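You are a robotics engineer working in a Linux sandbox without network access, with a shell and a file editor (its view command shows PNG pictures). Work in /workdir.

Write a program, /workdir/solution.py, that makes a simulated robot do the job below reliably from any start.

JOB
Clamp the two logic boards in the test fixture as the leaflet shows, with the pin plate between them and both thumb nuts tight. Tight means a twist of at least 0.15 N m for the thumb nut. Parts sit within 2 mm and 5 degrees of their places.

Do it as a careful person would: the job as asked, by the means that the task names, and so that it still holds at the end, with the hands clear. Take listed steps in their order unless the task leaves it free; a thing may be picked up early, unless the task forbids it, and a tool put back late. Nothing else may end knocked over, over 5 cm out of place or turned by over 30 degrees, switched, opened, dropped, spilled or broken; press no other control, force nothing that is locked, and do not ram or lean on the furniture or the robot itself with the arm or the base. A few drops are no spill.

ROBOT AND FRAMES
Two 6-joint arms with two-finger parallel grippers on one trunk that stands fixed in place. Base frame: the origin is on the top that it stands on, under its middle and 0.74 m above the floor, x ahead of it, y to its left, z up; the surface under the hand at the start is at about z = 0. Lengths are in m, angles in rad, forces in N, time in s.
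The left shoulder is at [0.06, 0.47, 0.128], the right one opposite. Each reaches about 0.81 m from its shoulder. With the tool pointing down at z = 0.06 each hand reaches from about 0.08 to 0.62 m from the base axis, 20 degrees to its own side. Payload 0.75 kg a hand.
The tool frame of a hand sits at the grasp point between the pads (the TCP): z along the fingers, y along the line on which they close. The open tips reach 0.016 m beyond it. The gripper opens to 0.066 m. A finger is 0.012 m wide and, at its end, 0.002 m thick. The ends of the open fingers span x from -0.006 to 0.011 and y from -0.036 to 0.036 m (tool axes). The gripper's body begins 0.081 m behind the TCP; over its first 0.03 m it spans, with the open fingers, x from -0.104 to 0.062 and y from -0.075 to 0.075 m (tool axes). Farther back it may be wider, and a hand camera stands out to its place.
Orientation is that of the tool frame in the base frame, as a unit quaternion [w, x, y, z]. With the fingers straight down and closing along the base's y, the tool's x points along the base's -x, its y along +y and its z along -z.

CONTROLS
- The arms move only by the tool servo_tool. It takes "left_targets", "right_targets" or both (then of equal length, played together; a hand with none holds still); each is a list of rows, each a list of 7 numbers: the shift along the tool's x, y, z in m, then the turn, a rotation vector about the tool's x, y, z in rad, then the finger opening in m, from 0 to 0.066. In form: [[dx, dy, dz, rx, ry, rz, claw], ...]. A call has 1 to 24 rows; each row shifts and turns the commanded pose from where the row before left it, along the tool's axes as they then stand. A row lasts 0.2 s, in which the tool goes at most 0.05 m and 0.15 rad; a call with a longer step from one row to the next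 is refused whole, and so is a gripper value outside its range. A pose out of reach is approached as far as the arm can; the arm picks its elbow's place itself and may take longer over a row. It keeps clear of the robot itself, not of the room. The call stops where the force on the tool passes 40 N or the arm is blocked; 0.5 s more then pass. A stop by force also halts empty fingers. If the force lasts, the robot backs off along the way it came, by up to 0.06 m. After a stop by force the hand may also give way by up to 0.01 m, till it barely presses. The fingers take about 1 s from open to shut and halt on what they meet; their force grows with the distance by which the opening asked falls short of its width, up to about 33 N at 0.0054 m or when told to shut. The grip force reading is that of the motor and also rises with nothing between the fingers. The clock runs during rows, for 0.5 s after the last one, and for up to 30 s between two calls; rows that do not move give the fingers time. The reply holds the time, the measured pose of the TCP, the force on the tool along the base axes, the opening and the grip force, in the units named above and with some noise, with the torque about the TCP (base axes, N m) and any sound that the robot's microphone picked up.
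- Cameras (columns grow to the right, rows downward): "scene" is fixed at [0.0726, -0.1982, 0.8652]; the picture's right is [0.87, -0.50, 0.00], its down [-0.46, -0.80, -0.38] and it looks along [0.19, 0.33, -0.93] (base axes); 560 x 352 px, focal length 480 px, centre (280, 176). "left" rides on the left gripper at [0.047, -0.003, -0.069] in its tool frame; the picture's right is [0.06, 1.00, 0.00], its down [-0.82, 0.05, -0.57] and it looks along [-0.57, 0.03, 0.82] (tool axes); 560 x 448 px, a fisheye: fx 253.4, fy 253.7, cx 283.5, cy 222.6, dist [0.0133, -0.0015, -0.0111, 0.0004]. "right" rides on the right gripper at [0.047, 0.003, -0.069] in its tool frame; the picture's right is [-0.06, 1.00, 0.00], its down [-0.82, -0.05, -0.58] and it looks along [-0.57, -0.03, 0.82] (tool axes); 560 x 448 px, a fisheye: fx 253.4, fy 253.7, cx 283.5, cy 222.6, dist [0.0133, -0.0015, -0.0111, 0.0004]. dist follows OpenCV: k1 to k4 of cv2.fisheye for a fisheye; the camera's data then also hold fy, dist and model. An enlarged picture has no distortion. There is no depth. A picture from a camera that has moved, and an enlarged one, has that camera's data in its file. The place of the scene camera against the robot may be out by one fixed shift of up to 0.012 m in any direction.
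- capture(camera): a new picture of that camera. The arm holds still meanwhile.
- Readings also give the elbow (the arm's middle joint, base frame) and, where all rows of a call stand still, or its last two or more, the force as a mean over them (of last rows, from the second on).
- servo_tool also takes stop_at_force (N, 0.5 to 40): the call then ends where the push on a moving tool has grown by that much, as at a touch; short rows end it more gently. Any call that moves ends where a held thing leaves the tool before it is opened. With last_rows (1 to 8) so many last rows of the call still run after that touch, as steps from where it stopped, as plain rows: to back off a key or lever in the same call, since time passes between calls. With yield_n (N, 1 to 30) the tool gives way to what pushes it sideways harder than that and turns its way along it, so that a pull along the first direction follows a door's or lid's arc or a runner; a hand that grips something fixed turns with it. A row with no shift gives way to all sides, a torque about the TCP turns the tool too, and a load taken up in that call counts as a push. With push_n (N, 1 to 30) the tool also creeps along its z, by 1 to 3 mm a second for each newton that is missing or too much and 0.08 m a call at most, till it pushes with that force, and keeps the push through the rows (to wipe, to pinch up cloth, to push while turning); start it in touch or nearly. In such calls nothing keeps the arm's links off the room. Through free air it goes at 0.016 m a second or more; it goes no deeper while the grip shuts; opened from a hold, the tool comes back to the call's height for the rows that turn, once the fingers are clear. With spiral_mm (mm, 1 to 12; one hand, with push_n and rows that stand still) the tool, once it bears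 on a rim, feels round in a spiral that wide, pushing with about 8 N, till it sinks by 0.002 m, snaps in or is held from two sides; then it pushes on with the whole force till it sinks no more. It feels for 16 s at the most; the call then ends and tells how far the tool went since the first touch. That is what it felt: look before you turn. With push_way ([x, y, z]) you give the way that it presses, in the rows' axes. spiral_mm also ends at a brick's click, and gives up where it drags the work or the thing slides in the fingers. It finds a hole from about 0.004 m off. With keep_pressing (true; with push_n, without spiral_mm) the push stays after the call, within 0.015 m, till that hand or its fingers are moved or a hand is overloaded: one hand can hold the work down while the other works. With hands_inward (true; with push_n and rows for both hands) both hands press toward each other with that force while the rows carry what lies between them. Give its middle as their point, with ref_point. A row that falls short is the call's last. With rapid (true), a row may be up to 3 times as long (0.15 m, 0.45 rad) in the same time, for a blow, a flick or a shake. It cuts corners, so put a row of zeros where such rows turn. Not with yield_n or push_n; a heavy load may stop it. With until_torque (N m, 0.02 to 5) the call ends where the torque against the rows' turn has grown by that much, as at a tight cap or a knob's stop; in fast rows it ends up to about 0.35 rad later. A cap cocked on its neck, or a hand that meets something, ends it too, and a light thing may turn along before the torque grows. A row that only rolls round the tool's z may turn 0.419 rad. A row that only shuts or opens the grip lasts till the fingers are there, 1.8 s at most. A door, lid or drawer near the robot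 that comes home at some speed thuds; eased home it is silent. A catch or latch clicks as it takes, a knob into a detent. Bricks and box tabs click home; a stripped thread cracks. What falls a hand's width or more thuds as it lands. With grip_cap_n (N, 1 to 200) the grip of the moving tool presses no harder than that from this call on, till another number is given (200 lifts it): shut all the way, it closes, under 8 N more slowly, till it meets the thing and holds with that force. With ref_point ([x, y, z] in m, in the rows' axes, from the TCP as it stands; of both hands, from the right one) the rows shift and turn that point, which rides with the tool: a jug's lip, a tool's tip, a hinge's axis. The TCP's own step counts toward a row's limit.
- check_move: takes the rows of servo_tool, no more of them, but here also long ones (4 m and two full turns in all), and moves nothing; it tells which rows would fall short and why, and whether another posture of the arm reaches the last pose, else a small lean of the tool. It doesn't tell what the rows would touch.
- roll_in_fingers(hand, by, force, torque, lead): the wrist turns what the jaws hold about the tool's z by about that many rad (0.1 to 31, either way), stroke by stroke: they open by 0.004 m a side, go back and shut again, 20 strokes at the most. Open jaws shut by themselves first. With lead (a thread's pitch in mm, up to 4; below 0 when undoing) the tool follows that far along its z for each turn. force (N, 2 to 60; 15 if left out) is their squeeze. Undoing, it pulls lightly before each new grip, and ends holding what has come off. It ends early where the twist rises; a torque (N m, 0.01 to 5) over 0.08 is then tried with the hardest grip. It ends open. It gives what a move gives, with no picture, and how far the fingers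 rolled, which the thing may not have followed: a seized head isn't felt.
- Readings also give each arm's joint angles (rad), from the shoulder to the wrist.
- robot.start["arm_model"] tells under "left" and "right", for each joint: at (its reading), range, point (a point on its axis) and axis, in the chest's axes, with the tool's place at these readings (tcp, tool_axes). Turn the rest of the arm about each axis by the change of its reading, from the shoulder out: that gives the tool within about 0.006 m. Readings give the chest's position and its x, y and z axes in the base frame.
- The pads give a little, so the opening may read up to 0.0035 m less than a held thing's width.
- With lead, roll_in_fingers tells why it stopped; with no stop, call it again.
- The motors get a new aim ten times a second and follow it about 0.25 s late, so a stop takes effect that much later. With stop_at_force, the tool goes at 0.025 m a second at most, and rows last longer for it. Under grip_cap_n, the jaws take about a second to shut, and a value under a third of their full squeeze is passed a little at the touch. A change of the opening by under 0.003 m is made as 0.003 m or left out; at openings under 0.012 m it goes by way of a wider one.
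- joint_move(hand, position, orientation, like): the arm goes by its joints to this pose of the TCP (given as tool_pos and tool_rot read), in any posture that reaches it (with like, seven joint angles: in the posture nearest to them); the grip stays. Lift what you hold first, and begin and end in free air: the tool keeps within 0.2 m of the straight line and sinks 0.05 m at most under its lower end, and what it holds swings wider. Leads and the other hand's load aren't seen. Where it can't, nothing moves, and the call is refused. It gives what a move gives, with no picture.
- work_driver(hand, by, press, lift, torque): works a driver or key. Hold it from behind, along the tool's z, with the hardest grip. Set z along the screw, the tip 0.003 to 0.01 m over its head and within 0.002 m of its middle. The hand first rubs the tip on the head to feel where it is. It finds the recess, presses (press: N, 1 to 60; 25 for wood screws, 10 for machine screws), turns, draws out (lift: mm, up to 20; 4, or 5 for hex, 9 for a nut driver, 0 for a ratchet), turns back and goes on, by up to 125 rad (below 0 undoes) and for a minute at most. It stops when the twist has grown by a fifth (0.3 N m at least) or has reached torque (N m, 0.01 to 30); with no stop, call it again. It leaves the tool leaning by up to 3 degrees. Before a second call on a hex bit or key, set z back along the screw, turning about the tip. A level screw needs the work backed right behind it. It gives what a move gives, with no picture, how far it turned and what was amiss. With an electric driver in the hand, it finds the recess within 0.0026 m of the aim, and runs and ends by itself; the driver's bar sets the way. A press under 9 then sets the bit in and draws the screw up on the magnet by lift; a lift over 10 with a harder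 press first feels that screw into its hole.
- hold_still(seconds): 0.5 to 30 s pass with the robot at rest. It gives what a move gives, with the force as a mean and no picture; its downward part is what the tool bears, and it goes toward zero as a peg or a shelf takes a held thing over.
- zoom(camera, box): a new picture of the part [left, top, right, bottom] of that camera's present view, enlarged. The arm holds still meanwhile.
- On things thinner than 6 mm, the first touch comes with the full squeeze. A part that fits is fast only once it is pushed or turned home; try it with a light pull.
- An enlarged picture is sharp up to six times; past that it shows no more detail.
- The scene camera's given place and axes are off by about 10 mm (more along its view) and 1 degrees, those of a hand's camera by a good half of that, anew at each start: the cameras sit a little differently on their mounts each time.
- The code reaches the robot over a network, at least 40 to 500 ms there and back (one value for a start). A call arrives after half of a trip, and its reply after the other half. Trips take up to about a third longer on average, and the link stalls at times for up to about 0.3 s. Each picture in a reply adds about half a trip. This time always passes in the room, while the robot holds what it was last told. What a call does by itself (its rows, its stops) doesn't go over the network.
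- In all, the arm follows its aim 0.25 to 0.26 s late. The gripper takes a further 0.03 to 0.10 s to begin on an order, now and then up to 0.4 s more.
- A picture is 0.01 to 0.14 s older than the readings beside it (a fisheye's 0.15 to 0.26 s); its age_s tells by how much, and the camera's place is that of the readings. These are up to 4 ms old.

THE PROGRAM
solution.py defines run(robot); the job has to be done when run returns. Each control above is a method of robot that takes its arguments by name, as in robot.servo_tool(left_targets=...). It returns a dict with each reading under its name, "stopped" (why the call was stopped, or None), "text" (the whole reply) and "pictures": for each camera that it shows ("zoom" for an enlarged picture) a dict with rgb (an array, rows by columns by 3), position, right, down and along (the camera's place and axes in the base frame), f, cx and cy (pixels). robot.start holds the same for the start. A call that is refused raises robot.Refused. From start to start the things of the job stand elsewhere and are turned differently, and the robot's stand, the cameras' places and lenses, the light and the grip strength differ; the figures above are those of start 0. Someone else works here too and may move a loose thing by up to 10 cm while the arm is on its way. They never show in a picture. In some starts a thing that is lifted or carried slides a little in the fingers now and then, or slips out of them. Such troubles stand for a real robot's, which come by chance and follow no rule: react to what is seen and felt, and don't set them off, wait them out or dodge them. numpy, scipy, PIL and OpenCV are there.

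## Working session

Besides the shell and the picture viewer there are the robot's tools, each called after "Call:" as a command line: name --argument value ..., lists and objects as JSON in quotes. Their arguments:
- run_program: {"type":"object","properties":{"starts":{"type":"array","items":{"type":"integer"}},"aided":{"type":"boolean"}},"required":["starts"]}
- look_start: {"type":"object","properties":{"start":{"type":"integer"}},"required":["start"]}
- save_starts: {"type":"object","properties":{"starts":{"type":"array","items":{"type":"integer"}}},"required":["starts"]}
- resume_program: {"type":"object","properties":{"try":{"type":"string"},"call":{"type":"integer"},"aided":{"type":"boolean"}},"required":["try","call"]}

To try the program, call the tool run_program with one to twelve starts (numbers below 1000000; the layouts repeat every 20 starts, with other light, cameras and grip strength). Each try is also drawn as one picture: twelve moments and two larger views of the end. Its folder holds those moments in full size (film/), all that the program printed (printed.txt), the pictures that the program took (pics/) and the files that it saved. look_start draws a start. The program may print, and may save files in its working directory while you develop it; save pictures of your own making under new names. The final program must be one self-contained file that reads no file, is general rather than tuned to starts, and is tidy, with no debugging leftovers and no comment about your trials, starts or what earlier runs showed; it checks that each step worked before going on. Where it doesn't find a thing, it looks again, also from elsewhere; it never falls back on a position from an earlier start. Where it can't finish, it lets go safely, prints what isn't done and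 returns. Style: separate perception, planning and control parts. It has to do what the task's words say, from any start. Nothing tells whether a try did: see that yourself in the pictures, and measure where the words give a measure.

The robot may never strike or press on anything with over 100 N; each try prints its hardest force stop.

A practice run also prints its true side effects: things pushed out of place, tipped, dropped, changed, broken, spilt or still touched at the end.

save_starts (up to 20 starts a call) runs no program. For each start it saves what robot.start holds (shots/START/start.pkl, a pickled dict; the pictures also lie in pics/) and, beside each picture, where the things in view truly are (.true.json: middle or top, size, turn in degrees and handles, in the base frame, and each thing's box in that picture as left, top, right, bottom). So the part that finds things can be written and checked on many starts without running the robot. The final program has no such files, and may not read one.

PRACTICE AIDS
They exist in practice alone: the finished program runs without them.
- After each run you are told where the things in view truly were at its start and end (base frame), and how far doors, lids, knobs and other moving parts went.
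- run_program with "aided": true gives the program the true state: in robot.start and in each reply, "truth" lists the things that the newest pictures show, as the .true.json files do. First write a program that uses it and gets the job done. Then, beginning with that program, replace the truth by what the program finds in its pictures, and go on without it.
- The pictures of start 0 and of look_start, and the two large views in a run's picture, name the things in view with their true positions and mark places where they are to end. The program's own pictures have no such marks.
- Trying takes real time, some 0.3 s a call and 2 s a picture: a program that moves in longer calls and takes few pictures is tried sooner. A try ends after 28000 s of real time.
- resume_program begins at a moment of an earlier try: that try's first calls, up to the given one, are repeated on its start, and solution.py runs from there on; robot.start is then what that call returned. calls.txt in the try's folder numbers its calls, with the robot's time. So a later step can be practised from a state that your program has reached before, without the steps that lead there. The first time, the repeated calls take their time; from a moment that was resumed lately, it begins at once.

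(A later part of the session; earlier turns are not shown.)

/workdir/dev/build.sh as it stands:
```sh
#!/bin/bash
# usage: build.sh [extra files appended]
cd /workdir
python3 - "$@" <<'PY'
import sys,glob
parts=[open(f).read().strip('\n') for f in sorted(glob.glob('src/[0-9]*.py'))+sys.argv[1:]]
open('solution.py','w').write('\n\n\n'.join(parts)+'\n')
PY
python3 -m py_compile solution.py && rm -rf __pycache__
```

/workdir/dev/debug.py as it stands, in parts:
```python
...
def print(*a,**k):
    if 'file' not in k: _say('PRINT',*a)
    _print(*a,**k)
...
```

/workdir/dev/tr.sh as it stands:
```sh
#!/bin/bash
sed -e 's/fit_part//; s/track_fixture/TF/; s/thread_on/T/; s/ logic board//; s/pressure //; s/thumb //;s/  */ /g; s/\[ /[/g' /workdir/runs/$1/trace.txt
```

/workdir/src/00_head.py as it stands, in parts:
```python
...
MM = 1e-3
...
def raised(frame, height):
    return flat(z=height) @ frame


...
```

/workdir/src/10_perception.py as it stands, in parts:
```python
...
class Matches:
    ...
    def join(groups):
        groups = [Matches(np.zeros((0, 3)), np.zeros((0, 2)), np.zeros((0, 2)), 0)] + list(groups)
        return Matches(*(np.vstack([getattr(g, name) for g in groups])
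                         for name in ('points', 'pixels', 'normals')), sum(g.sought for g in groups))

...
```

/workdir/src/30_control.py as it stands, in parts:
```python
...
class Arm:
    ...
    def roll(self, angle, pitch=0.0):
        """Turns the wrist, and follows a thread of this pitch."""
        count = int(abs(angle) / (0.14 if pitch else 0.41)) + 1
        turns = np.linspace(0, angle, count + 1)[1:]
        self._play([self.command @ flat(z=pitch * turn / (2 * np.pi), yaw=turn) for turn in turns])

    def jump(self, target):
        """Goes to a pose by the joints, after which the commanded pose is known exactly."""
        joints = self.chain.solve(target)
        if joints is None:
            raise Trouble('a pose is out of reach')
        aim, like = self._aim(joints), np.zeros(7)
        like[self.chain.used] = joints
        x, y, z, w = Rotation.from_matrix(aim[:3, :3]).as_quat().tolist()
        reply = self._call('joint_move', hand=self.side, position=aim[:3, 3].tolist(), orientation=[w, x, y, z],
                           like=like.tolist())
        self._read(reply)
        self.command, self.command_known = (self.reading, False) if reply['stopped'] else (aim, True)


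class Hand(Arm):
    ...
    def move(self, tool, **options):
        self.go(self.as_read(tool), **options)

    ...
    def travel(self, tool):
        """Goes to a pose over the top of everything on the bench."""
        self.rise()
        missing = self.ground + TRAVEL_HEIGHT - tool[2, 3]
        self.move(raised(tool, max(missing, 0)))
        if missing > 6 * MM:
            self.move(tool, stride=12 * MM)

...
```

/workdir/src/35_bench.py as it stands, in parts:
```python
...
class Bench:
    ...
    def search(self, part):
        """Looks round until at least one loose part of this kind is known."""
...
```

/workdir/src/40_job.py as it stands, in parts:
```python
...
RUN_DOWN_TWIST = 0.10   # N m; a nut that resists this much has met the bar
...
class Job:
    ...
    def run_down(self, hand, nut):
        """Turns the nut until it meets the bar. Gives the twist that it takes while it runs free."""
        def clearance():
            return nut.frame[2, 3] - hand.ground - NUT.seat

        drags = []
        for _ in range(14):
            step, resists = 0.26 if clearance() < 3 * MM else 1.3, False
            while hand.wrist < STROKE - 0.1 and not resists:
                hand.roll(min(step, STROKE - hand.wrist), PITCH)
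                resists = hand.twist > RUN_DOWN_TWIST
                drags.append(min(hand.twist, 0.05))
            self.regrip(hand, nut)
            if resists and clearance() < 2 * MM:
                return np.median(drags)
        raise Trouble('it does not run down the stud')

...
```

```bash
cd /workdir && cat > dev/tight.sh <<'EOF'
#!/bin/bash
# per run: the twist at the end of each tightening grip (steps in brackets)
for d in "$@"; do python3 - $d <<'PY'
import sys,re
out=[];n=0;last=None;pk=0;gs=[]
for l in open(sys.argv[1]+'/trace.txt'):
    m=re.search(r'tighten roll 0.05 .*twist ([-\d.]+)',l)
    if m: n+=1;pk=max(pk,float(m[1]));continue
    if n and 'opening' in l: out.append(f'{pk:.2f}({n})');n=0;pk=0
    if 'draw_back/lift' in l and out and out[-1]!='|': out.append('|')
    m=re.search(r'opening \(0,\) -> 2[3-6]\S+ g ([\d.]+)',l)
    if m: gs.append(float(m[1]))
    if 'PRINT' in l and 'tight' in l and 'Done' not in l: out.append('FAIL')
print(sys.argv[1][5:],'g',sorted(gs)[len(gs)//2] if gs else None,' '.join(out))
PY
done
EOF
chmod +x dev/tight.sh; dev/tight.sh runs/017* runs/019* runs/023* runs/024* runs/025_start17 runs/027*; grep -h -A1 "left the tool" runs/027*/trace.txt | grep -v PRINT | grep -v "^--" | cut -c1-150; dev/tr.sh 027_start2 | grep -B75 "does not come tight" | grep -E "roll|opening|--" | cut -c1-140 | tail -62
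```

```text
017_start0 g 33.0 0.27(4) 0.31(5) | 0.22(1) 0.34(1) 0.34(1) |
017_start14 g 33.0 0.32(4) 0.35(4) | 0.29(8) 0.35(1) |
019_start15 g 33.0 0.30(2) 0.28(1) | 0.26(4) 0.31(3) |
019_start4 g 26.0 0.28(6) 0.28(7) | 0.28(5) 0.34(6) |
019_start5 g None 
019_start8 g 22.1 0.28(5) 0.28(7) | 0.27(7) 0.28(7) |
023_start10 g 29.0 0.29(7) 0.36(9) | 0.27(5) 0.27(4) |
023_start11 g None 
023_start5 g 31.0 0.27(4) 0.33(5) | 0.28(7) 0.36(10) |
023_start6 g 33.0 0.27(7) 0.31(8) | 0.26(7) 0.29(8) |
023_start7 g 33.0 0.32(8) 0.27(2) | 0.28(9) 0.35(1) |
023_start9 g 25.0 0.28(9) 0.36(1) | 0.31(5) 0.28(4) |
024_start11 g 33.0 0.29(7) 0.28(8) | 0.29(6) 0.36(7) |
024_start12 g 32.9 0.31(8) 0.29(1) | 0.27(8) 0.27(1) |
024_start13 g 33.1 0.35(4) 0.30(4) |
024_start16 g 33.0 0.26(9) 0.28(1) | 0.29(12) 0.30(2) |
024_start17 g None 
025_start17 g 33.0 0.32(1) 0.32(1) | 0.27(9) 0.32(1) |
027_start1 g 28.0 0.28(7) 0.30(8) | 0.32(11) 0.28(1) |
027_start13 g 33.1 0.27(7) 0.32(8) | 0.27(3) 0.29(1) |
027_start17 g 33.2 0.28(7) 0.27(8) | 0.26(8) 0.27(1) |
027_start19 g 33.1 0.31(9) 0.33(1) | 0.27(6) 0.34(7) |
027_start2 g 33.1 0.04(14) 0.06(14) 0.05(14) 0.06(14) 0.10(14) FAIL 0.28(5) 0.29(6) | 0.26(8) 0.30(1) |
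027_start3 g 32.9 0.30(6) 0.27(7) | 0.28(8) 0.26(1) |
027_start80 g 31.1 0.26(5) 0.30(6) | 0.30(9) 0.29(1) |
027_start81 g 33.0 0.29(7) 0.34(8) | 0.29(8) 0.28(1) |
[161]  TEXT ['stopped in row 5 (left hand): the held thing left the tool; the commanded pose is now the measured one']
[161] l thread_on/travel step [ -43.8 -169.4    2.4] miss [ 29.1 114.7  -1.4] F [-0.9  2.5 -0.9] p -2.8 w 0.0
[163] l approach/search/vantages/travel step [ 57.4   8.4 186.2] miss [-0.7  0.3  1.1] F [-0.7  1.  -0.3] p -2.2 w 65.8
[179]  TEXT ['stopped in row 1 (left hand): the held thing left the tool; the commanded pose is now the measured one']
[179] l let_go/put_down/travel/rise step [ 0.   0.  61.6] miss [  0.2  -0.2 -60.6] F [-0.5 -1.  -1.9] p -2.7 w 0.0
[180] l run/let_go/rise step [ 0.   0.  60.6] miss [ 1.2 -1.5  6.4] F [ 0.7 -0.6 -2.1] p -2.9 w 0.0
[35]  TEXT ['stopped in row 6 (left hand): the held thing left the tool; the commanded pose is now the measured one']
[35] l thread_on/travel step [  23.4 -153.4    0.2] miss [-13.5  78.4  -1.9] F [ 0.5  2.6 -0.3] p -1.8 w 0.0
[37] l approach/search/vantages/travel step [ 13.8  -0.9 192.8] miss [ 1.1  0.1 -1.1] F [-1.2  1.8 -2.5] p -4.0 w 66.1
[411] r run/run/tighten roll 0.05 -> q6 -2.04 twist 0.009 pos [159. -86.5 74.5] F [0.9 -0.9 0.3] w 24.6
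[412] r run/run/tighten roll 0.05 -> q6 -2.00 twist 0.023 pos [159. -86.6 74.5] F [0.9 -0.1 1. ] w 24.4
[413] r run/run/tighten roll 0.05 -> q6 -1.95 twist 0.028 pos [159. -86.6 74.5] F [0.4 -0.6 0.4] w 24.4
[414] r run/run/tighten roll 0.05 -> q6 -1.89 twist 0.056 pos [159. -86.6 74.4] F [0.7 1.1 -0.1] w 24.4
[415] r opening (0.04000000000000001,) -> 40.5 g 0.1 F [-0.2 0.4 0. ]
[416] r run/tighten/regrip roll -0.72 -> q6 -2.60 twist -0.031 pos [158.9 -86.3 74.6] F [-0.1 -1.4 -1.3] w 40.5
 -- nut in fixture [52.6 -1.1 49.1] tilt [0.3 -0.5] | in hand [-0.3 -0.2 19.2]
[418] r opening (0,) -> 23.7 g 33.7 F [-0.3 0.5 0.3]
[419] r run/run/tighten roll 0.05 -> q6 -2.55 twist -0.009 pos [159.3 -86.2 74.9] F [-0.1 0.6 -0.9] w 23.7
[420] r run/run/tighten roll 0.05 -> q6 -2.50 twist 0.027 pos [159.3 -86.2 74.9] F [1.1 -0.2 -0.1] w 23.7
[421] r run/run/tighten roll 0.05 -> q6 -2.45 twist 0.017 pos [159.3 -86.2 74.9] F [0.1 0.9 0.2] w 23.7
[422] r run/run/tighten roll 0.05 -> q6 -2.40 twist 0.017 pos [159.3 -86.3 74.9] F [-0.3 0.3 -0.4] w 23.7
[423] r run/run/tighten roll 0.05 -> q6 -2.36 twist 0.027 pos [159.4 -86.3 74.9] F [1. 2.5 -0.5] w 23.7
[424] r run/run/tighten roll 0.05 -> q6 -2.30 twist -0.024 pos [159.4 -86.4 74.9] F [0.1 1.1 1.5] w 23.7
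[425] r run/run/tighten roll 0.05 -> q6 -2.26 twist -0.004 pos [159.4 -86.4 74.9] F [1.3 0.1 0.5] w 23.7
[426] r run/run/tighten roll 0.05 -> q6 -2.20 twist 0.030 pos [159.4 -86.4 74.9] F [-0.2 0.4 1. ] w 23.7
[427] r run/run/tighten roll 0.05 -> q6 -2.15 twist 0.022 pos [159.4 -86.5 74.9] F [1.2 0.3 -0.2] w 23.7
[428] r run/run/tighten roll 0.05 -> q6 -2.10 twist 0.037 pos [159.4 -86.5 74.9] F [1.4 1.5 0.1] w 23.7
[429] r run/run/tighten roll 0.05 -> q6 -2.06 twist 0.037 pos [159.4 -86.6 74.8] F [0.5 1.2 -0.1] w 23.7
[430] r run/run/tighten roll 0.05 -> q6 -2.01 twist 0.037 pos [159.5 -86.6 74.8] F [1.3 1.1 -0.6] w 23.7
[431] r run/run/tighten roll 0.05 -> q6 -1.96 twist -0.023 pos [159.5 -86.6 74.8] F [-0.1 0.3 0. ] w 23.7
[432] r run/run/tighten roll 0.05 -> q6 -1.91 twist 0.048 pos [159.5 -86.8 74.5] F [0.1 -0.4 -0.6] w 23.7
[433] r opening (0.04000000000000001,) -> 39.8 g 0.0 F [0.5 0.6 0.4]
[434] r run/tighten/regrip roll -0.70 -> q6 -2.60 twist 0.019 pos [159.5 -86.7 74.7] F [0. 0.3 1. ] w 39.8
 -- nut in fixture [52.7 -1. 48.9] tilt [0.6 -0.5] | in hand [-0.6 -0.8 19.4]
[436] r opening (0,) -> 24.2 g 33.1 F [0.9 2.1 -0.8]
[437] r run/run/tighten roll 0.05 -> q6 -2.55 twist 0.063 pos [159.3 -86. 74.7] F [-0.3 0.6 -0.1] w 24.2
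[438] r run/run/tighten roll 0.05 -> q6 -2.50 twist 0.035 pos [159.4 -86.1 74.7] F [-0.8 0.4 -1.3] w 24.2
[439] r run/run/tighten roll 0.05 -> q6 -2.46 twist 0.041 pos [159.5 -86.1 74.7] F [0.7 2. -0.2] w 24.2
[440] r run/run/tighten roll 0.05 -> q6 -2.40 twist 0.012 pos [159.5 -86.1 74.7] F [0.9 0.8 0.2] w 24.2
[441] r run/run/tighten roll 0.05 -> q6 -2.35 twist -0.001 pos [159.6 -86.2 74.7] F [1.4 2.1 -0.1] w 24.2
[442] r run/run/tighten roll 0.05 -> q6 -2.30 twist -0.001 pos [159.6 -86.2 74.7] F [0.7 0.3 0. ] w 24.2
[443] r run/run/tighten roll 0.05 -> q6 -2.25 twist 0.019 pos [159.7 -86.3 74.7] F [0.1 2.8 1.1] w 23.9
[444] r run/run/tighten roll 0.05 -> q6 -2.20 twist -0.018 pos [159.7 -86.4 74.7] F [0.7 0.2 -1.3] w 23.9
[445] r run/run/tighten roll 0.05 -> q6 -2.16 twist 0.005 pos [159.8 -86.4 74.7] F [2. 1.9 0.1] w 23.9
[446] r run/run/tighten roll 0.05 -> q6 -2.11 twist 0.020 pos [159.8 -86.5 74.7] F [-0.8 1.4 -0.1] w 23.9
[447] r run/run/tighten roll 0.05 -> q6 -2.05 twist -0.012 pos [159.8 -86.5 74.7] F [0.7 -0.9 0.3] w 23.9
[448] r run/run/tighten roll 0.05 -> q6 -2.01 twist -0.012 pos [159.9 -86.8 74.8] F [-0.1 -0.2 0.3] w 23.9
[449] r run/run/tighten roll 0.05 -> q6 -1.96 twist -0.011 pos [160. -86.9 74.8] F [0.6 -0.9 1.7] w 23.9
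[450] r run/run/tighten roll 0.05 -> q6 -1.91 twist 0.017 pos [160. -86.9 74.8] F [0.2 -1.2 2.5] w 23.9
[451] r opening (0.04000000000000001,) -> 39.8 g 0.0 F [0.4 1.1 -0.3]
[452] r run/tighten/regrip roll -0.70 -> q6 -2.59 twist -0.020 pos [160.1 -86.7 74.9] F [0.3 2. -0.1] w 39.8
 -- nut in fixture [52.8 -1. 48.9] tilt [0.4 -0.6] | in hand [-1.2 -1.2 19.7]
[455] r opening (0,) -> 24.6 g 33.1 F [0.4 0. -0.1]
[456] r run/run/tighten roll 0.05 -> q6 -2.56 twist 0.027 pos [158.4 -86.8 74.5] F [0.2 -0.5 0.2] w 24.6
[457] r run/run/tighten roll 0.05 -> q6 -2.51 twist 0.022 pos [158.4 -86.8 74.5] F [1.1 1.6 0.2] w 24.6
[458] r run/run/tighten roll 0.05 -> q6 -2.45 twist 0.022 pos [158.4 -86.8 74.5] F [0.6 0.4 0.2] w 24.6
[459] r run/run/tighten roll 0.05 -> q6 -2.40 twist 0.026 pos [158.4 -86.8 74.5] F [0.7 1.1 0.4] w 24.6
[460] r run/run/tighten roll 0.05 -> q6 -2.35 twist 0.014 pos [158.4 -86.8 74.5] F [0.1 1.8 -0.1] w 24.6
[461] r run/run/tighten roll 0.05 -> q6 -2.30 twist 0.019 pos [158.3 -86.8 74.5] F [0.7 0. -0.4] w 24.6
[462] r run/run/tighten roll 0.05 -> q6 -2.25 twist 0.104 pos [158.3 -86.7 74.5] F [0.4 1.6 0. ] w 24.6
[463] r run/run/tighten roll 0.05 -> q6 -2.20 twist -0.008 pos [158.3 -86.7 74.5] F [0.3 0.9 -0.2] w 24.6
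[464] r run/run/tighten roll 0.05 -> q6 -2.15 twist 0.039 pos [158.3 -86.7 74.5] F [0.5 0.5 -0.5] w 24.6
[465] r run/run/tighten roll 0.05 -> q6 -2.10 twist 0.020 pos [158.3 -86.7 74.5] F [0.1 -1.1 0.4] w 24.6
[466] r run/run/tighten roll 0.05 -> q6 -2.05 twist 0.049 pos [158.3 -86.7 74.4] F [0.2 -1.3 -0.2] w 24.6
[467] r run/run/tighten roll 0.05 -> q6 -2.00 twist 0.071 pos [158.3 -86.7 74.5] F [0.9 0. -0.4] w 24.6
[468] r run/run/tighten roll 0.05 -> q6 -1.96 twist 0.044 pos [158.3 -86.7 74.4] F [-0.3 -0.5 -0.3] w 24.6
[469] r run/run/tighten roll 0.05 -> q6 -1.91 twist 0.092 pos [158.3 -86.7 74.4] F [-1. -1.8 -0.5] w 24.6
[470] r opening (0.04000000000000001,) -> 39.6 g 0.0 F [0. -0.5 -0.1]
[471] r run/tighten/regrip roll -0.70 -> q6 -2.61 twist 0.031 pos [158.5 -86.1 74.6] F [-0.6 0.1 -0.2] w 39.6
 -- nut in fixture [52.5 -1.1 48.8] tilt [0.8 -0.3] | in hand [-0. 0.2 19.5]
[473] r opening (0,) -> 23.9 g 33.1 F [0.2 0.6 -1.6]
```

```bash
cd /workdir && python3 - <<'EOF'
p='src/30_control.py';s=open(p).read()
s=s.replace("        self.move(raised(tool, max(missing, 0)))\n","        self.move(raised(tool, max(missing, 0)), stride=(25 if self.opening else 14) * MM)\n")
s=s.replace('"""Goes to a pose over the top of everything on the bench."""','"""Goes to a pose over the top of everything on the bench, more gently with something in the fingers."""')
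s=s.replace('''    def jump(self, target):''','''    def twists_over(self, limit):
        """Whether the twist is over a limit in this reading and in the next."""
        if self.twist > limit:
            self.roll(0)
        return self.twist > limit

    def jump(self, target):''')
open(p,'w').write(s)
p='src/40_job.py';s=open(p).read()
s=s.replace("resists = hand.twist > RUN_DOWN_TWIST","resists = hand.twists_over(RUN_DOWN_TWIST)")
open(p,'w').write(s)
EOF
dev/build.sh dev/debug.py
```

```text
(no output)
```

Call:
run_program --starts '[104,105,106,107,108,109,110,111,112,114,115,118]'

```text
start 104: the program ran to its end; ended at 874 s after 571 calls; force stops 0; side effects: none; picture: runs/028_start104/film.png
truly, at the start (base frame, m): green logic board middle [0.235, 0.175, 0.016], turned -104.0 degrees; pin plate middle [0.222, -0.12, 0.017], turned -69.0 degrees; blue logic board middle [0.322, -0.125, 0.016], turned -12.0 degrees; pressure bar middle [0.32, 0.195, 0.018], turned -81.0 degrees; thumb nut middle [0.35, 0.06, 0.014], turned 90.0 degrees; thumb nut middle [0.331, -0.037, 0.014], turned -103.0 degrees; test fixture middle [0.255, 0.025, 0.035], turned -90.0 degrees; grey job board middle [0.28, 0.025, 0.007], turned -90.0 degrees; test fixture leaflet middle [0.541, 0.081, 0.133], turned -83.0 degrees
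truly, at the end (base frame, m): green logic board middle [0.255, 0.025, 0.036], turned -90.0 degrees; pin plate middle [0.255, 0.026, 0.041], turned -90.0 degrees; blue logic board middle [0.254, 0.025, 0.045], turned -90.0 degrees; pressure bar middle [0.255, 0.026, 0.051], turned -90.0 degrees; thumb nut middle [0.255, 0.077, 0.063], turned -38.0 degrees; thumb nut middle [0.254, -0.027, 0.063], turned -51.0 degrees; pencil middle [0.603, -0.369, 0.089], turned -29.0 degrees; pen middle [0.606, -0.4, 0.075], turned 29.0 degrees; marker pen middle [0.633, -0.368, 0.072], turned 17.0 degrees; pen middle [0.63, -0.412, 0.075], turned 91.0 degrees; test fixture leaflet middle [0.541, 0.081, 0.133], turned -83.0 degrees; pen middle [0.655, -0.371, 0.075], turned -152.0 degrees; pencil middle [0.658, -0.4, 0.089], turned 150.0 degrees; pen pot middle [0.631, -0.384, 0.049], turned -90.0 degrees; test fixture middle [0.255, 0.025, 0.035], turned -90.0 degrees; duct tape middle [0.6, -0.51, 0.024], turned -90.0 degrees
Done: the boards are clamped and both thumb nuts are tight.

start 105: the program ran to its end; ended at 916 s after 620 calls; force stops 0; side effects: none; picture: runs/028_start105/film.png
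truly, at the start (base frame, m): green logic board middle [0.185, 0.175, 0.016], turned -104.0 degrees; pin plate middle [0.172, -0.12, 0.017], turned -69.0 degrees; blue logic board middle [0.272, -0.125, 0.016], turned -12.0 degrees; pressure bar middle [0.27, 0.195, 0.018], turned -81.0 degrees; thumb nut middle [0.3, 0.06, 0.014], turned 90.0 degrees; thumb nut middle [0.316, -0.035, 0.014], turned 50.0 degrees; test fixture leaflet middle [0.504, 0.011, 0.133], turned -90.0 degrees; test fixture middle [0.205, 0.025, 0.035], turned -90.0 degrees; grey job board middle [0.23, 0.025, 0.007], turned -90.0 degrees; pencil middle [0.553, -0.369, 0.089], turned -29.0 degrees; marker pen middle [0.583, -0.368, 0.072], turned 17.0 degrees; pen middle [0.556, -0.4, 0.075], turned 29.0 degrees; pen middle [0.605, -0.371, 0.075], turned -152.0 degrees; pen pot middle [0.581, -0.385, 0.049], turned -90.0 degrees; pen middle [0.579, -0.413, 0.075], turned 91.0 degrees; pencil middle [0.608, -0.4, 0.089], turned 150.0 degrees
truly, at the end (base frame, m): green logic board middle [0.205, 0.024, 0.036], turned -90.0 degrees; pin plate middle [0.205, 0.025, 0.041], turned -90.0 degrees; blue logic board middle [0.205, 0.024, 0.045], turned -91.0 degrees; pressure bar middle [0.205, 0.024, 0.051], turned -91.0 degrees; thumb nut middle [0.205, 0.076, 0.063], turned -140.0 degrees; thumb nut middle [0.204, -0.028, 0.063], turned 173.0 degrees; pencil middle [0.553, -0.369, 0.089], turned -29.0 degrees; pen middle [0.556, -0.4, 0.075], turned 29.0 degrees; marker pen middle [0.583, -0.368, 0.072], turned 17.0 degrees; pen middle [0.579, -0.413, 0.075], turned 91.0 degrees; pen middle [0.605, -0.371, 0.075], turned -152.0 degrees; pencil middle [0.608, -0.4, 0.089], turned 150.0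 degrees; pen pot middle [0.581, -0.385, 0.049], turned -90.0 degrees; tissue box middle [0.55, 0.555, 0.085], turned -82.0 degrees; duct tape middle [0.55, -0.51, 0.024], turned -90.0 degrees; test fixture leaflet middle [0.504, 0.011, 0.133], turned -90.0 degrees
thumb nut: it sits badly in the fingers
thumb nut: the right arm stopped in row 1 (right hand): the held thing left the tool; the commanded pose is now the measured one
Done: the boards are clamped and both thumb nuts are tight.

start 106: the program ran to its end; ended at 686 s after 551 calls; force stops 0; side effects: none; picture: runs/028_start106/film.png
truly, at the start (base frame, m): green logic board middle [0.185, 0.125, 0.016], turned -104.0 degrees; pin plate middle [0.172, -0.17, 0.017], turned -69.0 degrees; blue logic board middle [0.272, -0.175, 0.016], turned -12.0 degrees; pressure bar middle [0.27, 0.145, 0.018], turned -81.0 degrees; thumb nut middle [0.313, 0.024, 0.014], turned -45.0 degrees; thumb nut middle [0.3, -0.06, 0.014], turned 90.0 degrees; test fixture leaflet middle [0.495, 0.056, 0.133], turned -85.0 degrees; test fixture middle [0.205, -0.025, 0.035], turned -90.0 degrees; grey job board middle [0.23, -0.025, 0.007], turned -90.0 degrees
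truly, at the end (base frame, m): pin plate middle [0.205, -0.026, 0.041], turned -91.0 degrees; blue logic board middle [0.205, -0.025, 0.045], turned -91.0 degrees; pressure bar middle [0.205, -0.025, 0.051], turned -90.0 degrees; thumb nut middle [0.206, 0.027, 0.063], turned 85.0 degrees; thumb nut middle [0.205, -0.077, 0.063], turned 160.0 degrees; pencil middle [0.553, -0.419, 0.089], turned -29.0 degrees; marker pen middle [0.583, -0.418, 0.072], turned 17.0 degrees; pen middle [0.605, -0.421, 0.075], turned -152.0 degrees; pen pot middle [0.581, -0.435, 0.049], turned -90.0 degrees; tissue box middle [0.55, 0.505, 0.085], turned -82.0 degrees; test fixture leaflet middle [0.495, 0.056, 0.133], turned -85.0 degrees; duct tape middle [0.55, -0.56, 0.024], turned -90.0 degrees; test fixture middle [0.205, -0.025, 0.035], turned -90.0 degrees; grey job board middle [0.23, -0.025, 0.007], turned -90.0 degrees
thumb nut: lost sight of the thumb nut
Done: the boards are clamped and both thumb nuts are tight.

start 107: the program ran to its end; ended at 610 s after 538 calls; force stops 0; side effects: none; picture: runs/028_start107/film.png
truly, at the start (base frame, m): green logic board middle [0.185, 0.125, 0.016], turned -104.0 degrees; pin plate middle [0.172, -0.17, 0.017], turned -69.0 degrees; blue logic board middle [0.272, -0.175, 0.016], turned -12.0 degrees; pressure bar middle [0.27, 0.145, 0.018], turned -81.0 degrees; thumb nut middle [0.302, -0.009, 0.014], turned -120.0 degrees; thumb nut middle [0.315, -0.07, 0.014], turned 28.0 degrees; test fixture leaflet middle [0.476, 0.039, 0.133], turned -93.0 degrees; test fixture middle [0.205, -0.025, 0.035], turned -90.0 degrees; grey job board middle [0.23, -0.025, 0.007], turned -90.0 degrees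; pen middle [0.556, -0.45, 0.075], turned 29.0 degrees; pen pot middle [0.581, -0.434, 0.049], turned -90.0 degrees; pen middle [0.58, -0.462, 0.075], turned 91.0 degrees
truly, at the end (base frame, m): green logic board middle [0.204, -0.025, 0.036], turned -90.0 degrees; pin plate middle [0.204, -0.026, 0.041], turned -90.0 degrees; blue logic board middle [0.204, -0.025, 0.045], turned -91.0 degrees; pressure bar middle [0.204, -0.025, 0.051], turned -90.0 degrees; thumb nut middle [0.204, -0.077, 0.063], turned -41.0 degrees; thumb nut middle [0.205, 0.027, 0.063], turned 72.0 degrees; pencil middle [0.553, -0.419, 0.089], turned -29.0 degrees; marker pen middle [0.583, -0.418, 0.072], turned 17.0 degrees; pen middle [0.605, -0.421, 0.075], turned -152.0 degrees; pencil middle [0.608, -0.45, 0.089], turned 150.0 degrees; tissue box middle [0.55, 0.505, 0.085], turned -82.0 degrees; pen pot middle [0.581, -0.434, 0.049], turned -90.0 degrees; test fixture leaflet middle [0.476, 0.039, 0.133], turned -93.0 degrees; duct tape middle [0.55, -0.56, 0.024], turned -90.0 degrees; test fixture middle [0.205, -0.025, 0.035], turned -90.0 degrees; grey job board middle [0.23, -0.025, 0.007], turned -90.0 degrees
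Done: the boards are clamped and both thumb nuts are tight.

start 108: the program ran to its end; ended at 881 s after 573 calls; force stops 0; side effects: none; picture: runs/028_start108/film.png
truly, at the start (base frame, m): green logic board middle [0.135, 0.175, 0.016], turned -104.0 degrees; pin plate middle [0.122, -0.12, 0.017], turned -69.0 degrees; blue logic board middle [0.222, -0.125, 0.016], turned -12.0 degrees; pressure bar middle [0.22, 0.195, 0.018], turned -81.0 degrees; thumb nut middle [0.243, 0.035, 0.014], turned 22.0 degrees; thumb nut middle [0.25, -0.01, 0.014], turned 90.0 degrees; test fixture leaflet middle [0.457, 0.004, 0.133], turned -96.0 degrees; test fixture middle [0.155, 0.025, 0.035], turned -90.0 degrees; grey job board middle [0.18, 0.025, 0.007], turned -90.0 degrees; tissue box middle [0.5, 0.555, 0.085], turned -82.0 degrees; pen middle [0.555, -0.371, 0.075], turned -152.0 degrees
truly, at the end (base frame, m): green logic board middle [0.155, 0.025, 0.036], turned -91.0 degrees; pin plate middle [0.155, 0.025, 0.041], turned -91.0 degrees; blue logic board middle [0.155, 0.025, 0.045], turned -91.0 degrees; pressure bar middle [0.155, 0.025, 0.051], turned -91.0 degrees; thumb nut middle [0.156, 0.077, 0.063], turned 160.0 degrees; thumb nut middle [0.154, -0.027, 0.063], turned -108.0 degrees; pencil middle [0.503, -0.369, 0.089], turned -29.0 degrees; pen middle [0.506, -0.4, 0.075], turned 29.0 degrees; marker pen middle [0.533, -0.368, 0.072], turned 17.0 degrees; pen middle [0.53, -0.412, 0.075], turned 91.0 degrees; pen middle [0.555, -0.371, 0.075], turned -152.0 degrees; pencil middle [0.558, -0.4, 0.089], turned 150.0 degrees; pen pot middle [0.531, -0.384, 0.049], turned -90.0 degrees; duct tape middle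 [0.5, -0.51, 0.024], turned -90.0 degrees; tissue box middle [0.5, 0.555, 0.085], turned -82.0 degrees; test fixture leaflet middle [0.457, 0.004, 0.133], turned -96.0 degrees
Done: the boards are clamped and both thumb nuts are tight.

start 109: the program ran to its end; ended at 762 s after 587 calls; force stops 0; side effects: none; picture: runs/028_start109/film.png
truly, at the start (base frame, m): green logic board middle [0.235, 0.125, 0.016], turned -104.0 degrees; pin plate middle [0.222, -0.17, 0.017], turned -69.0 degrees; blue logic board middle [0.322, -0.175, 0.016], turned -12.0 degrees; pressure bar middle [0.32, 0.145, 0.018], turned -81.0 degrees; thumb nut middle [0.35, 0.01, 0.014], turned 90.0 degrees; thumb nut middle [0.35, -0.06, 0.014], turned 90.0 degrees; test fixture middle [0.255, -0.025, 0.035], turned -90.0 degrees; grey job board middle [0.28, -0.025, 0.007], turned -90.0 degrees; test fixture leaflet middle [0.535, -0.087, 0.133], turned -88.0 degrees; pencil middle [0.603, -0.419, 0.089], turned -29.0 degrees; pen middle [0.606, -0.45, 0.075], turned 29.0 degrees
truly, at the end (base frame, m): pin plate middle [0.255, -0.025, 0.041], turned -90.0 degrees; blue logic board middle [0.255, -0.025, 0.045], turned -90.0 degrees; pressure bar middle [0.255, -0.025, 0.051], turned -90.0 degrees; thumb nut middle [0.255, 0.027, 0.063], turned -44.0 degrees; thumb nut middle [0.254, -0.077, 0.063], turned 158.0 degrees; pencil middle [0.603, -0.419, 0.089], turned -29.0 degrees; pen middle [0.606, -0.45, 0.075], turned 29.0 degrees; test fixture leaflet middle [0.535, -0.087, 0.133], turned -88.0 degrees; marker pen middle [0.633, -0.418, 0.072], turned 17.0 degrees; pen middle [0.629, -0.463, 0.075], turned 91.0 degrees; tissue box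 middle [0.6, 0.505, 0.085], turned -82.0 degrees; pen middle [0.655, -0.421, 0.075], turned -152.0 degrees; pen pot middle [0.631, -0.435, 0.049], turned -90.0 degrees; pencil middle [0.658, -0.45, 0.089], turned 150.0 degrees; test fixture middle [0.255, -0.025, 0.035], turned -90.0 degrees; grey job board middle [0.28, -0.025, 0.007], turned -90.0 degrees
thumb nut: lost sight of the thumb nut
Done: the boards are clamped and both thumb nuts are tight.

start 110: the program ran to its end; ended at 686 s after 593 calls; force stops 0; side effects: none; picture: runs/028_start110/film.png
truly, at the start (base frame, m): green logic board middle [0.135, 0.125, 0.016], turned -104.0 degrees; pin plate middle [0.122, -0.17, 0.017], turned -69.0 degrees; blue logic board middle [0.222, -0.175, 0.016], turned -12.0 degrees; pressure bar middle [0.22, 0.145, 0.018], turned -81.0 degrees; thumb nut middle [0.25, 0.01, 0.014], turned 90.0 degrees; thumb nut middle [0.246, -0.078, 0.014], turned -125.0 degrees; test fixture leaflet middle [0.438, -0.018, 0.133], turned -86.0 degrees; grey job board middle [0.18, -0.025, 0.007], turned -90.0 degrees; test fixture middle [0.155, -0.025, 0.035], turned -90.0 degrees; pencil middle [0.503, -0.419, 0.089], turned -29.0 degrees; marker pen middle [0.533, -0.418, 0.072], turned 17.0 degrees; pen middle [0.555, -0.421, 0.075], turned -152.0 degrees; pen pot middle [0.531, -0.435, 0.049], turned -90.0 degrees; pen middle [0.529, -0.463, 0.075], turned 91.0 degrees; pencil middle [0.558, -0.45, 0.089], turned 150.0 degrees
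truly, at the end (base frame, m): green logic board middle [0.155, -0.026, 0.036], turned -90.0 degrees; pin plate middle [0.155, -0.026, 0.041], turned -90.0 degrees; blue logic board middle [0.155, -0.026, 0.045], turned -90.0 degrees; pressure bar middle [0.155, -0.026, 0.051], turned -90.0 degrees; thumb nut middle [0.155, 0.026, 0.063], turned -72.0 degrees; thumb nut middle [0.155, -0.078, 0.063], turned -68.0 degrees; tissue box middle [0.5, 0.505, 0.085], turned -82.0 degrees; pen pot middle [0.531, -0.435, 0.049], turned -90.0 degrees; duct tape middle [0.5, -0.56, 0.024], turned -90.0 degrees; test fixture leaflet middle [0.438, -0.018, 0.133], turned -86.0 degrees; grey job board middle [0.18, -0.026, 0.007], turned -90.0 degrees; test fixture middle [0.155, -0.026, 0.035], turned -90.0 degrees
Done: the boards are clamped and both thumb nuts are tight.

start 111: the program ran to its end; ended at 730 s after 579 calls; force stops 0; side effects: none; picture: runs/028_start111/film.png
truly, at the start (base frame, m): green logic board middle [0.185, 0.175, 0.016], turned -104.0 degrees; pin plate middle [0.172, -0.12, 0.017], turned -69.0 degrees; blue logic board middle [0.272, -0.125, 0.016], turned -12.0 degrees; pressure bar middle [0.27, 0.195, 0.018], turned -81.0 degrees; thumb nut middle [0.29, 0.078, 0.014], turned -30.0 degrees; thumb nut middle [0.277, 0.0, 0.014], turned 91.0 degrees; test fixture leaflet middle [0.489, -0.047, 0.133], turned -87.0 degrees; test fixture middle [0.205, 0.025, 0.035], turned -90.0 degrees; grey job board middle [0.23, 0.025, 0.007], turned -90.0 degrees; pencil middle [0.553, -0.369, 0.089], turned -29.0 degrees; marker pen middle [0.583, -0.368, 0.072], turned 17.0 degrees; pen middle [0.556, -0.4, 0.075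], turned 29.0 degrees; pen middle [0.605, -0.371, 0.075], turned -152.0 degrees; pen pot middle [0.581, -0.385, 0.049], turned -90.0 degrees; tissue box middle [0.55, 0.555, 0.085], turned -82.0 degrees; pen middle [0.579, -0.413, 0.075], turned 91.0 degrees
truly, at the end (base frame, m): pin plate middle [0.205, 0.026, 0.041], turned -90.0 degrees; blue logic board middle [0.204, 0.026, 0.045], turned -90.0 degrees; pressure bar middle [0.204, 0.025, 0.051], turned -90.0 degrees; thumb nut middle [0.204, 0.077, 0.063], turned -179.0 degrees; thumb nut middle [0.204, -0.027, 0.063], turned 167.0 degrees; pencil middle [0.553, -0.369, 0.089], turned -29.0 degrees; pen middle [0.556, -0.4, 0.075], turned 29.0 degrees; marker pen middle [0.583, -0.368, 0.072], turned 17.0 degrees; pen middle [0.579, -0.413, 0.075], turned 91.0 degrees; pen middle [0.605, -0.371, 0.075], turned -152.0 degrees; pencil middle [0.608, -0.4, 0.089], turned 150.0 degrees; pen pot middle [0.581, -0.385, 0.049], turned -90.0 degrees; duct tape middle [0.55, -0.51, 0.024], turned -90.0 degrees; test fixture leaflet middle [0.489, -0.047, 0.133], turned -87.0 degrees; tissue box middle [0.55, 0.555, 0.085], turned -82.0 degrees; test fixture middle [0.204, 0.025, 0.035], turned -90.0 degrees
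thumb nut: lost sight of the thumb nut
Done: the boards are clamped and both thumb nuts are tight.

start 112: the program ran to its end; ended at 852 s after 558 calls; force stops 0; side effects: none; picture: runs/028_start112/film.png
truly, at the start (base frame, m): green logic board middle [0.185, 0.125, 0.016], turned -104.0 degrees; pin plate middle [0.172, -0.17, 0.017], turned -69.0 degrees; blue logic board middle [0.272, -0.175, 0.016], turned -12.0 degrees; pressure bar middle [0.27, 0.145, 0.018], turned -81.0 degrees; thumb nut middle [0.29, 0.021, 0.014], turned -92.0 degrees; thumb nut middle [0.3, -0.06, 0.014], turned 90.0 degrees; test fixture leaflet middle [0.483, -0.114, 0.133], turned -87.0 degrees; test fixture middle [0.205, -0.025, 0.035], turned -90.0 degrees; grey job board middle [0.23, -0.025, 0.007], turned -90.0 degrees; pencil middle [0.553, -0.419, 0.089], turned -29.0 degrees; pen middle [0.556, -0.45, 0.075], turned 29.0 degrees; marker pen middle [0.583, -0.418, 0.072], turned 17.0 degrees; pen middle [0.605, -0.421, 0.075], turned -152.0 degrees; pen pot middle [0.581, -0.435, 0.049], turned -90.0 degrees; duct tape middle [0.55, -0.56, 0.024], turned -90.0 degrees
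truly, at the end (base frame, m): green logic board middle [0.205, -0.026, 0.036], turned -91.0 degrees; pin plate middle [0.205, -0.026, 0.041], turned -91.0 degrees; blue logic board middle [0.205, -0.026, 0.045], turned -91.0 degrees; pressure bar middle [0.205, -0.026, 0.051], turned -90.0 degrees; thumb nut middle [0.205, 0.026, 0.063], turned 37.0 degrees; thumb nut middle [0.204, -0.078, 0.063], turned 122.0 degrees; pencil middle [0.553, -0.419, 0.089], turned -29.0 degrees; test fixture leaflet middle [0.483, -0.114, 0.133], turned -87.0 degrees; marker pen middle [0.583, -0.418, 0.072], turned 17.0 degrees; tissue box middle [0.55, 0.505, 0.085], turned -82.0 degrees; pen middle [0.605, -0.421, 0.075], turned -152.0 degrees; pencil middle [0.608, -0.45, 0.089], turned 150.0 degrees; pen pot middle [0.581, -0.435, 0.049], turned -90.0 degrees; duct tape middle [0.55, -0.56, 0.024], turned -90.0 degrees; test fixture middle [0.205, -0.026, 0.035], turned -91.0 degrees; grey job board middle [0.23, -0.026, 0.007], turned -90.0 degrees
Done: the boards are clamped and both thumb nuts are tight.

start 114: the program ran to its end; ended at 825 s after 619 calls; force stops 0; side effects: none; picture: runs/028_start114/film.png
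truly, at the start (base frame, m): green logic board middle [0.285, 0.175, 0.016], turned -104.0 degrees; pin plate middle [0.272, -0.12, 0.017], turned -69.0 degrees; blue logic board middle [0.372, -0.125, 0.016], turned -12.0 degrees; pressure bar middle [0.37, 0.195, 0.018], turned -81.0 degrees; thumb nut middle [0.388, 0.051, 0.014], turned 22.0 degrees; thumb nut middle [0.4, -0.01, 0.014], turned 90.0 degrees; test fixture middle [0.305, 0.025, 0.035], turned -90.0 degrees; grey job board middle [0.33, 0.025, 0.007], turned -90.0 degrees; test fixture leaflet middle [0.6, -0.025, 0.133], turned -87.0 degrees; pencil middle [0.653, -0.369, 0.089], turned -29.0 degrees
truly, at the end (base frame, m): pin plate middle [0.304, 0.026, 0.041], turned -90.0 degrees; blue logic board middle [0.303, 0.026, 0.045], turned -90.0 degrees; pressure bar middle [0.303, 0.026, 0.051], turned 90.0 degrees; thumb nut middle [0.304, 0.078, 0.063], turned 180.0 degrees; thumb nut middle [0.303, -0.026, 0.063], turned -66.0 degrees; pencil middle [0.653, -0.369, 0.089], turned -29.0 degrees; pen middle [0.656, -0.4, 0.075], turned 29.0 degrees; test fixture middle [0.304, 0.026, 0.035], turned -90.0 degrees; grey job board middle [0.33, 0.025, 0.007], turned -90.0 degrees; pen middle [0.679, -0.413, 0.075], turned 91.0 degrees; marker pen middle [0.683, -0.368, 0.072], turned 17.0 degrees; pen pot middle [0.681, -0.385, 0.049], turned -90.0 degrees; pencil middle [0.708, -0.4, 0.089], turned 150.0 degrees; duct tape middle [0.65, -0.51, 0.024], turned -90.0 degrees; tissue box middle [0.65, 0.555, 0.085], turned -82.0 degrees; test fixture leaflet middle [0.6, -0.025, 0.133], turned -87.0 degrees
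pressure bar: the left arm stopped in row 7 (left hand): the held thing left the tool; the commanded pose is now the measured one
pressure bar: the left arm stopped in row 7 (left hand): the held thing left the tool; the commanded pose is now the measured one
thumb nut: lost sight of the thumb nut
Done: the boards are clamped and both thumb nuts are tight.

start 115: the program ran to its end; ended at 914 s after 560 calls; force stops 0; side effects: none; picture: runs/028_start115/film.png
truly, at the start (base frame, m): green logic board middle [0.185, 0.225, 0.016], turned -104.0 degrees; pin plate middle [0.172, -0.07, 0.017], turned -69.0 degrees; blue logic board middle [0.272, -0.075, 0.016], turned -12.0 degrees; pressure bar middle [0.27, 0.245, 0.018], turned -81.0 degrees; thumb nut middle [0.3, 0.11, 0.014], turned 90.0 degrees; thumb nut middle [0.286, 0.017, 0.014], turned -123.0 degrees; test fixture leaflet middle [0.492, 0.048, 0.133], turned -96.0 degrees; grey job board middle [0.23, 0.075, 0.007], turned -90.0 degrees; test fixture middle [0.205, 0.075, 0.035], turned -90.0 degrees; pencil middle [0.553, -0.319, 0.089], turned -29.0 degrees; tissue box middle [0.55, 0.605, 0.085], turned -82.0 degrees; marker pen middle [0.583, -0.318, 0.072], turned 17.0 degrees; pen middle [0.556, -0.35, 0.075], turned 29.0 degrees; pen middle [0.605, -0.321, 0.075], turned -152.0 degrees; pen pot middle [0.581, -0.334, 0.049], turned -90.0 degrees; pen middle [0.58, -0.362, 0.075], turned 91.0 degrees
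truly, at the end (base frame, m): green logic board middle [0.204, 0.076, 0.036], turned -90.0 degrees; pin plate middle [0.204, 0.076, 0.041], turned -90.0 degrees; blue logic board middle [0.205, 0.075, 0.045], turned -91.0 degrees; pressure bar middle [0.205, 0.075, 0.051], turned -91.0 degrees; thumb nut middle [0.205, 0.128, 0.063], turned -52.0 degrees; thumb nut middle [0.204, 0.024, 0.063], turned 66.0 degrees; pencil middle [0.553, -0.319, 0.089], turned -29.0 degrees; pen middle [0.556, -0.35, 0.075], turned 29.0 degrees; pen middle [0.58, -0.362, 0.075], turned 91.0 degrees; marker pen middle [0.583, -0.318, 0.072], turned 17.0 degrees; pencil middle [0.608, -0.35, 0.089], turned 150.0 degrees; pen middle [0.605, -0.321, 0.075], turned -152.0 degrees; pen pot middle [0.581, -0.334, 0.049], turned -90.0 degrees; duct tape middle [0.55, -0.46, 0.024], turned -90.0 degrees; test fixture leaflet middle [0.492, 0.048, 0.133], turned -96.0 degrees; test fixture middle [0.204, 0.076, 0.035], turned -90.0 degrees
thumb nut: the right arm stopped in row 7 (right hand): the held thing left the tool; the commanded pose is now the measured one
Done: the boards are clamped and both thumb nuts are tight.

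start 118: the program ran to its end; ended at 697 s after 556 calls; force stops 0; side effects: none; picture: runs/028_start118/film.png
truly, at the start (base frame, m): green logic board middle [0.135, 0.175, 0.016], turned -104.0 degrees; pin plate middle [0.122, -0.12, 0.017], turned -69.0 degrees; blue logic board middle [0.222, -0.125, 0.016], turned -12.0 degrees; pressure bar middle [0.22, 0.195, 0.018], turned -81.0 degrees; thumb nut middle [0.262, 0.053, 0.014], turned 110.0 degrees; thumb nut middle [0.25, -0.01, 0.014], turned 90.0 degrees; test fixture leaflet middle [0.441, 0.043, 0.133], turned -96.0 degrees; grey job board middle [0.18, 0.025, 0.007], turned -90.0 degrees; test fixture middle [0.155, 0.025, 0.035], turned -90.0 degrees; pencil middle [0.503, -0.369, 0.089], turned -29.0 degrees; marker pen middle [0.533, -0.368, 0.072], turned 17.0 degrees; pen middle [0.506, -0.4, 0.075], turned 29.0 degrees; pen pot middle [0.531, -0.384, 0.049], turned -90.0 degrees; pen middle [0.53, -0.412, 0.075], turned 91.0 degrees; pencil middle [0.558, -0.4, 0.089], turned 150.0 degrees
truly, at the end (base frame, m): green logic board middle [0.155, 0.025, 0.036], turned -90.0 degrees; pin plate middle [0.155, 0.026, 0.041], turned -90.0 degrees; blue logic board middle [0.155, 0.026, 0.045], turned -90.0 degrees; pressure bar middle [0.155, 0.025, 0.051], turned -90.0 degrees; thumb nut middle [0.155, 0.077, 0.063], turned -109.0 degrees; thumb nut middle [0.155, -0.027, 0.063], turned 151.0 degrees; pencil middle [0.503, -0.369, 0.089], turned -29.0 degrees; pen middle [0.506, -0.4, 0.075], turned 29.0 degrees; marker pen middle [0.533, -0.368, 0.072], turned 17.0 degrees; pen middle [0.53, -0.412, 0.075], turned 91.0 degrees; pen middle [0.555, -0.371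, 0.075], turned -152.0 degrees; pencil middle [0.558, -0.4, 0.089], turned 150.0 degrees; pen pot middle [0.531, -0.384, 0.049], turned -90.0 degrees; tissue box middle [0.5, 0.555, 0.085], turned -82.0 degrees; duct tape middle [0.5, -0.51, 0.024], turned -90.0 degrees; test fixture leaflet middle [0.441, 0.043, 0.133], turned -96.0 degrees
Done: the boards are clamped and both thumb nuts are tight.
```

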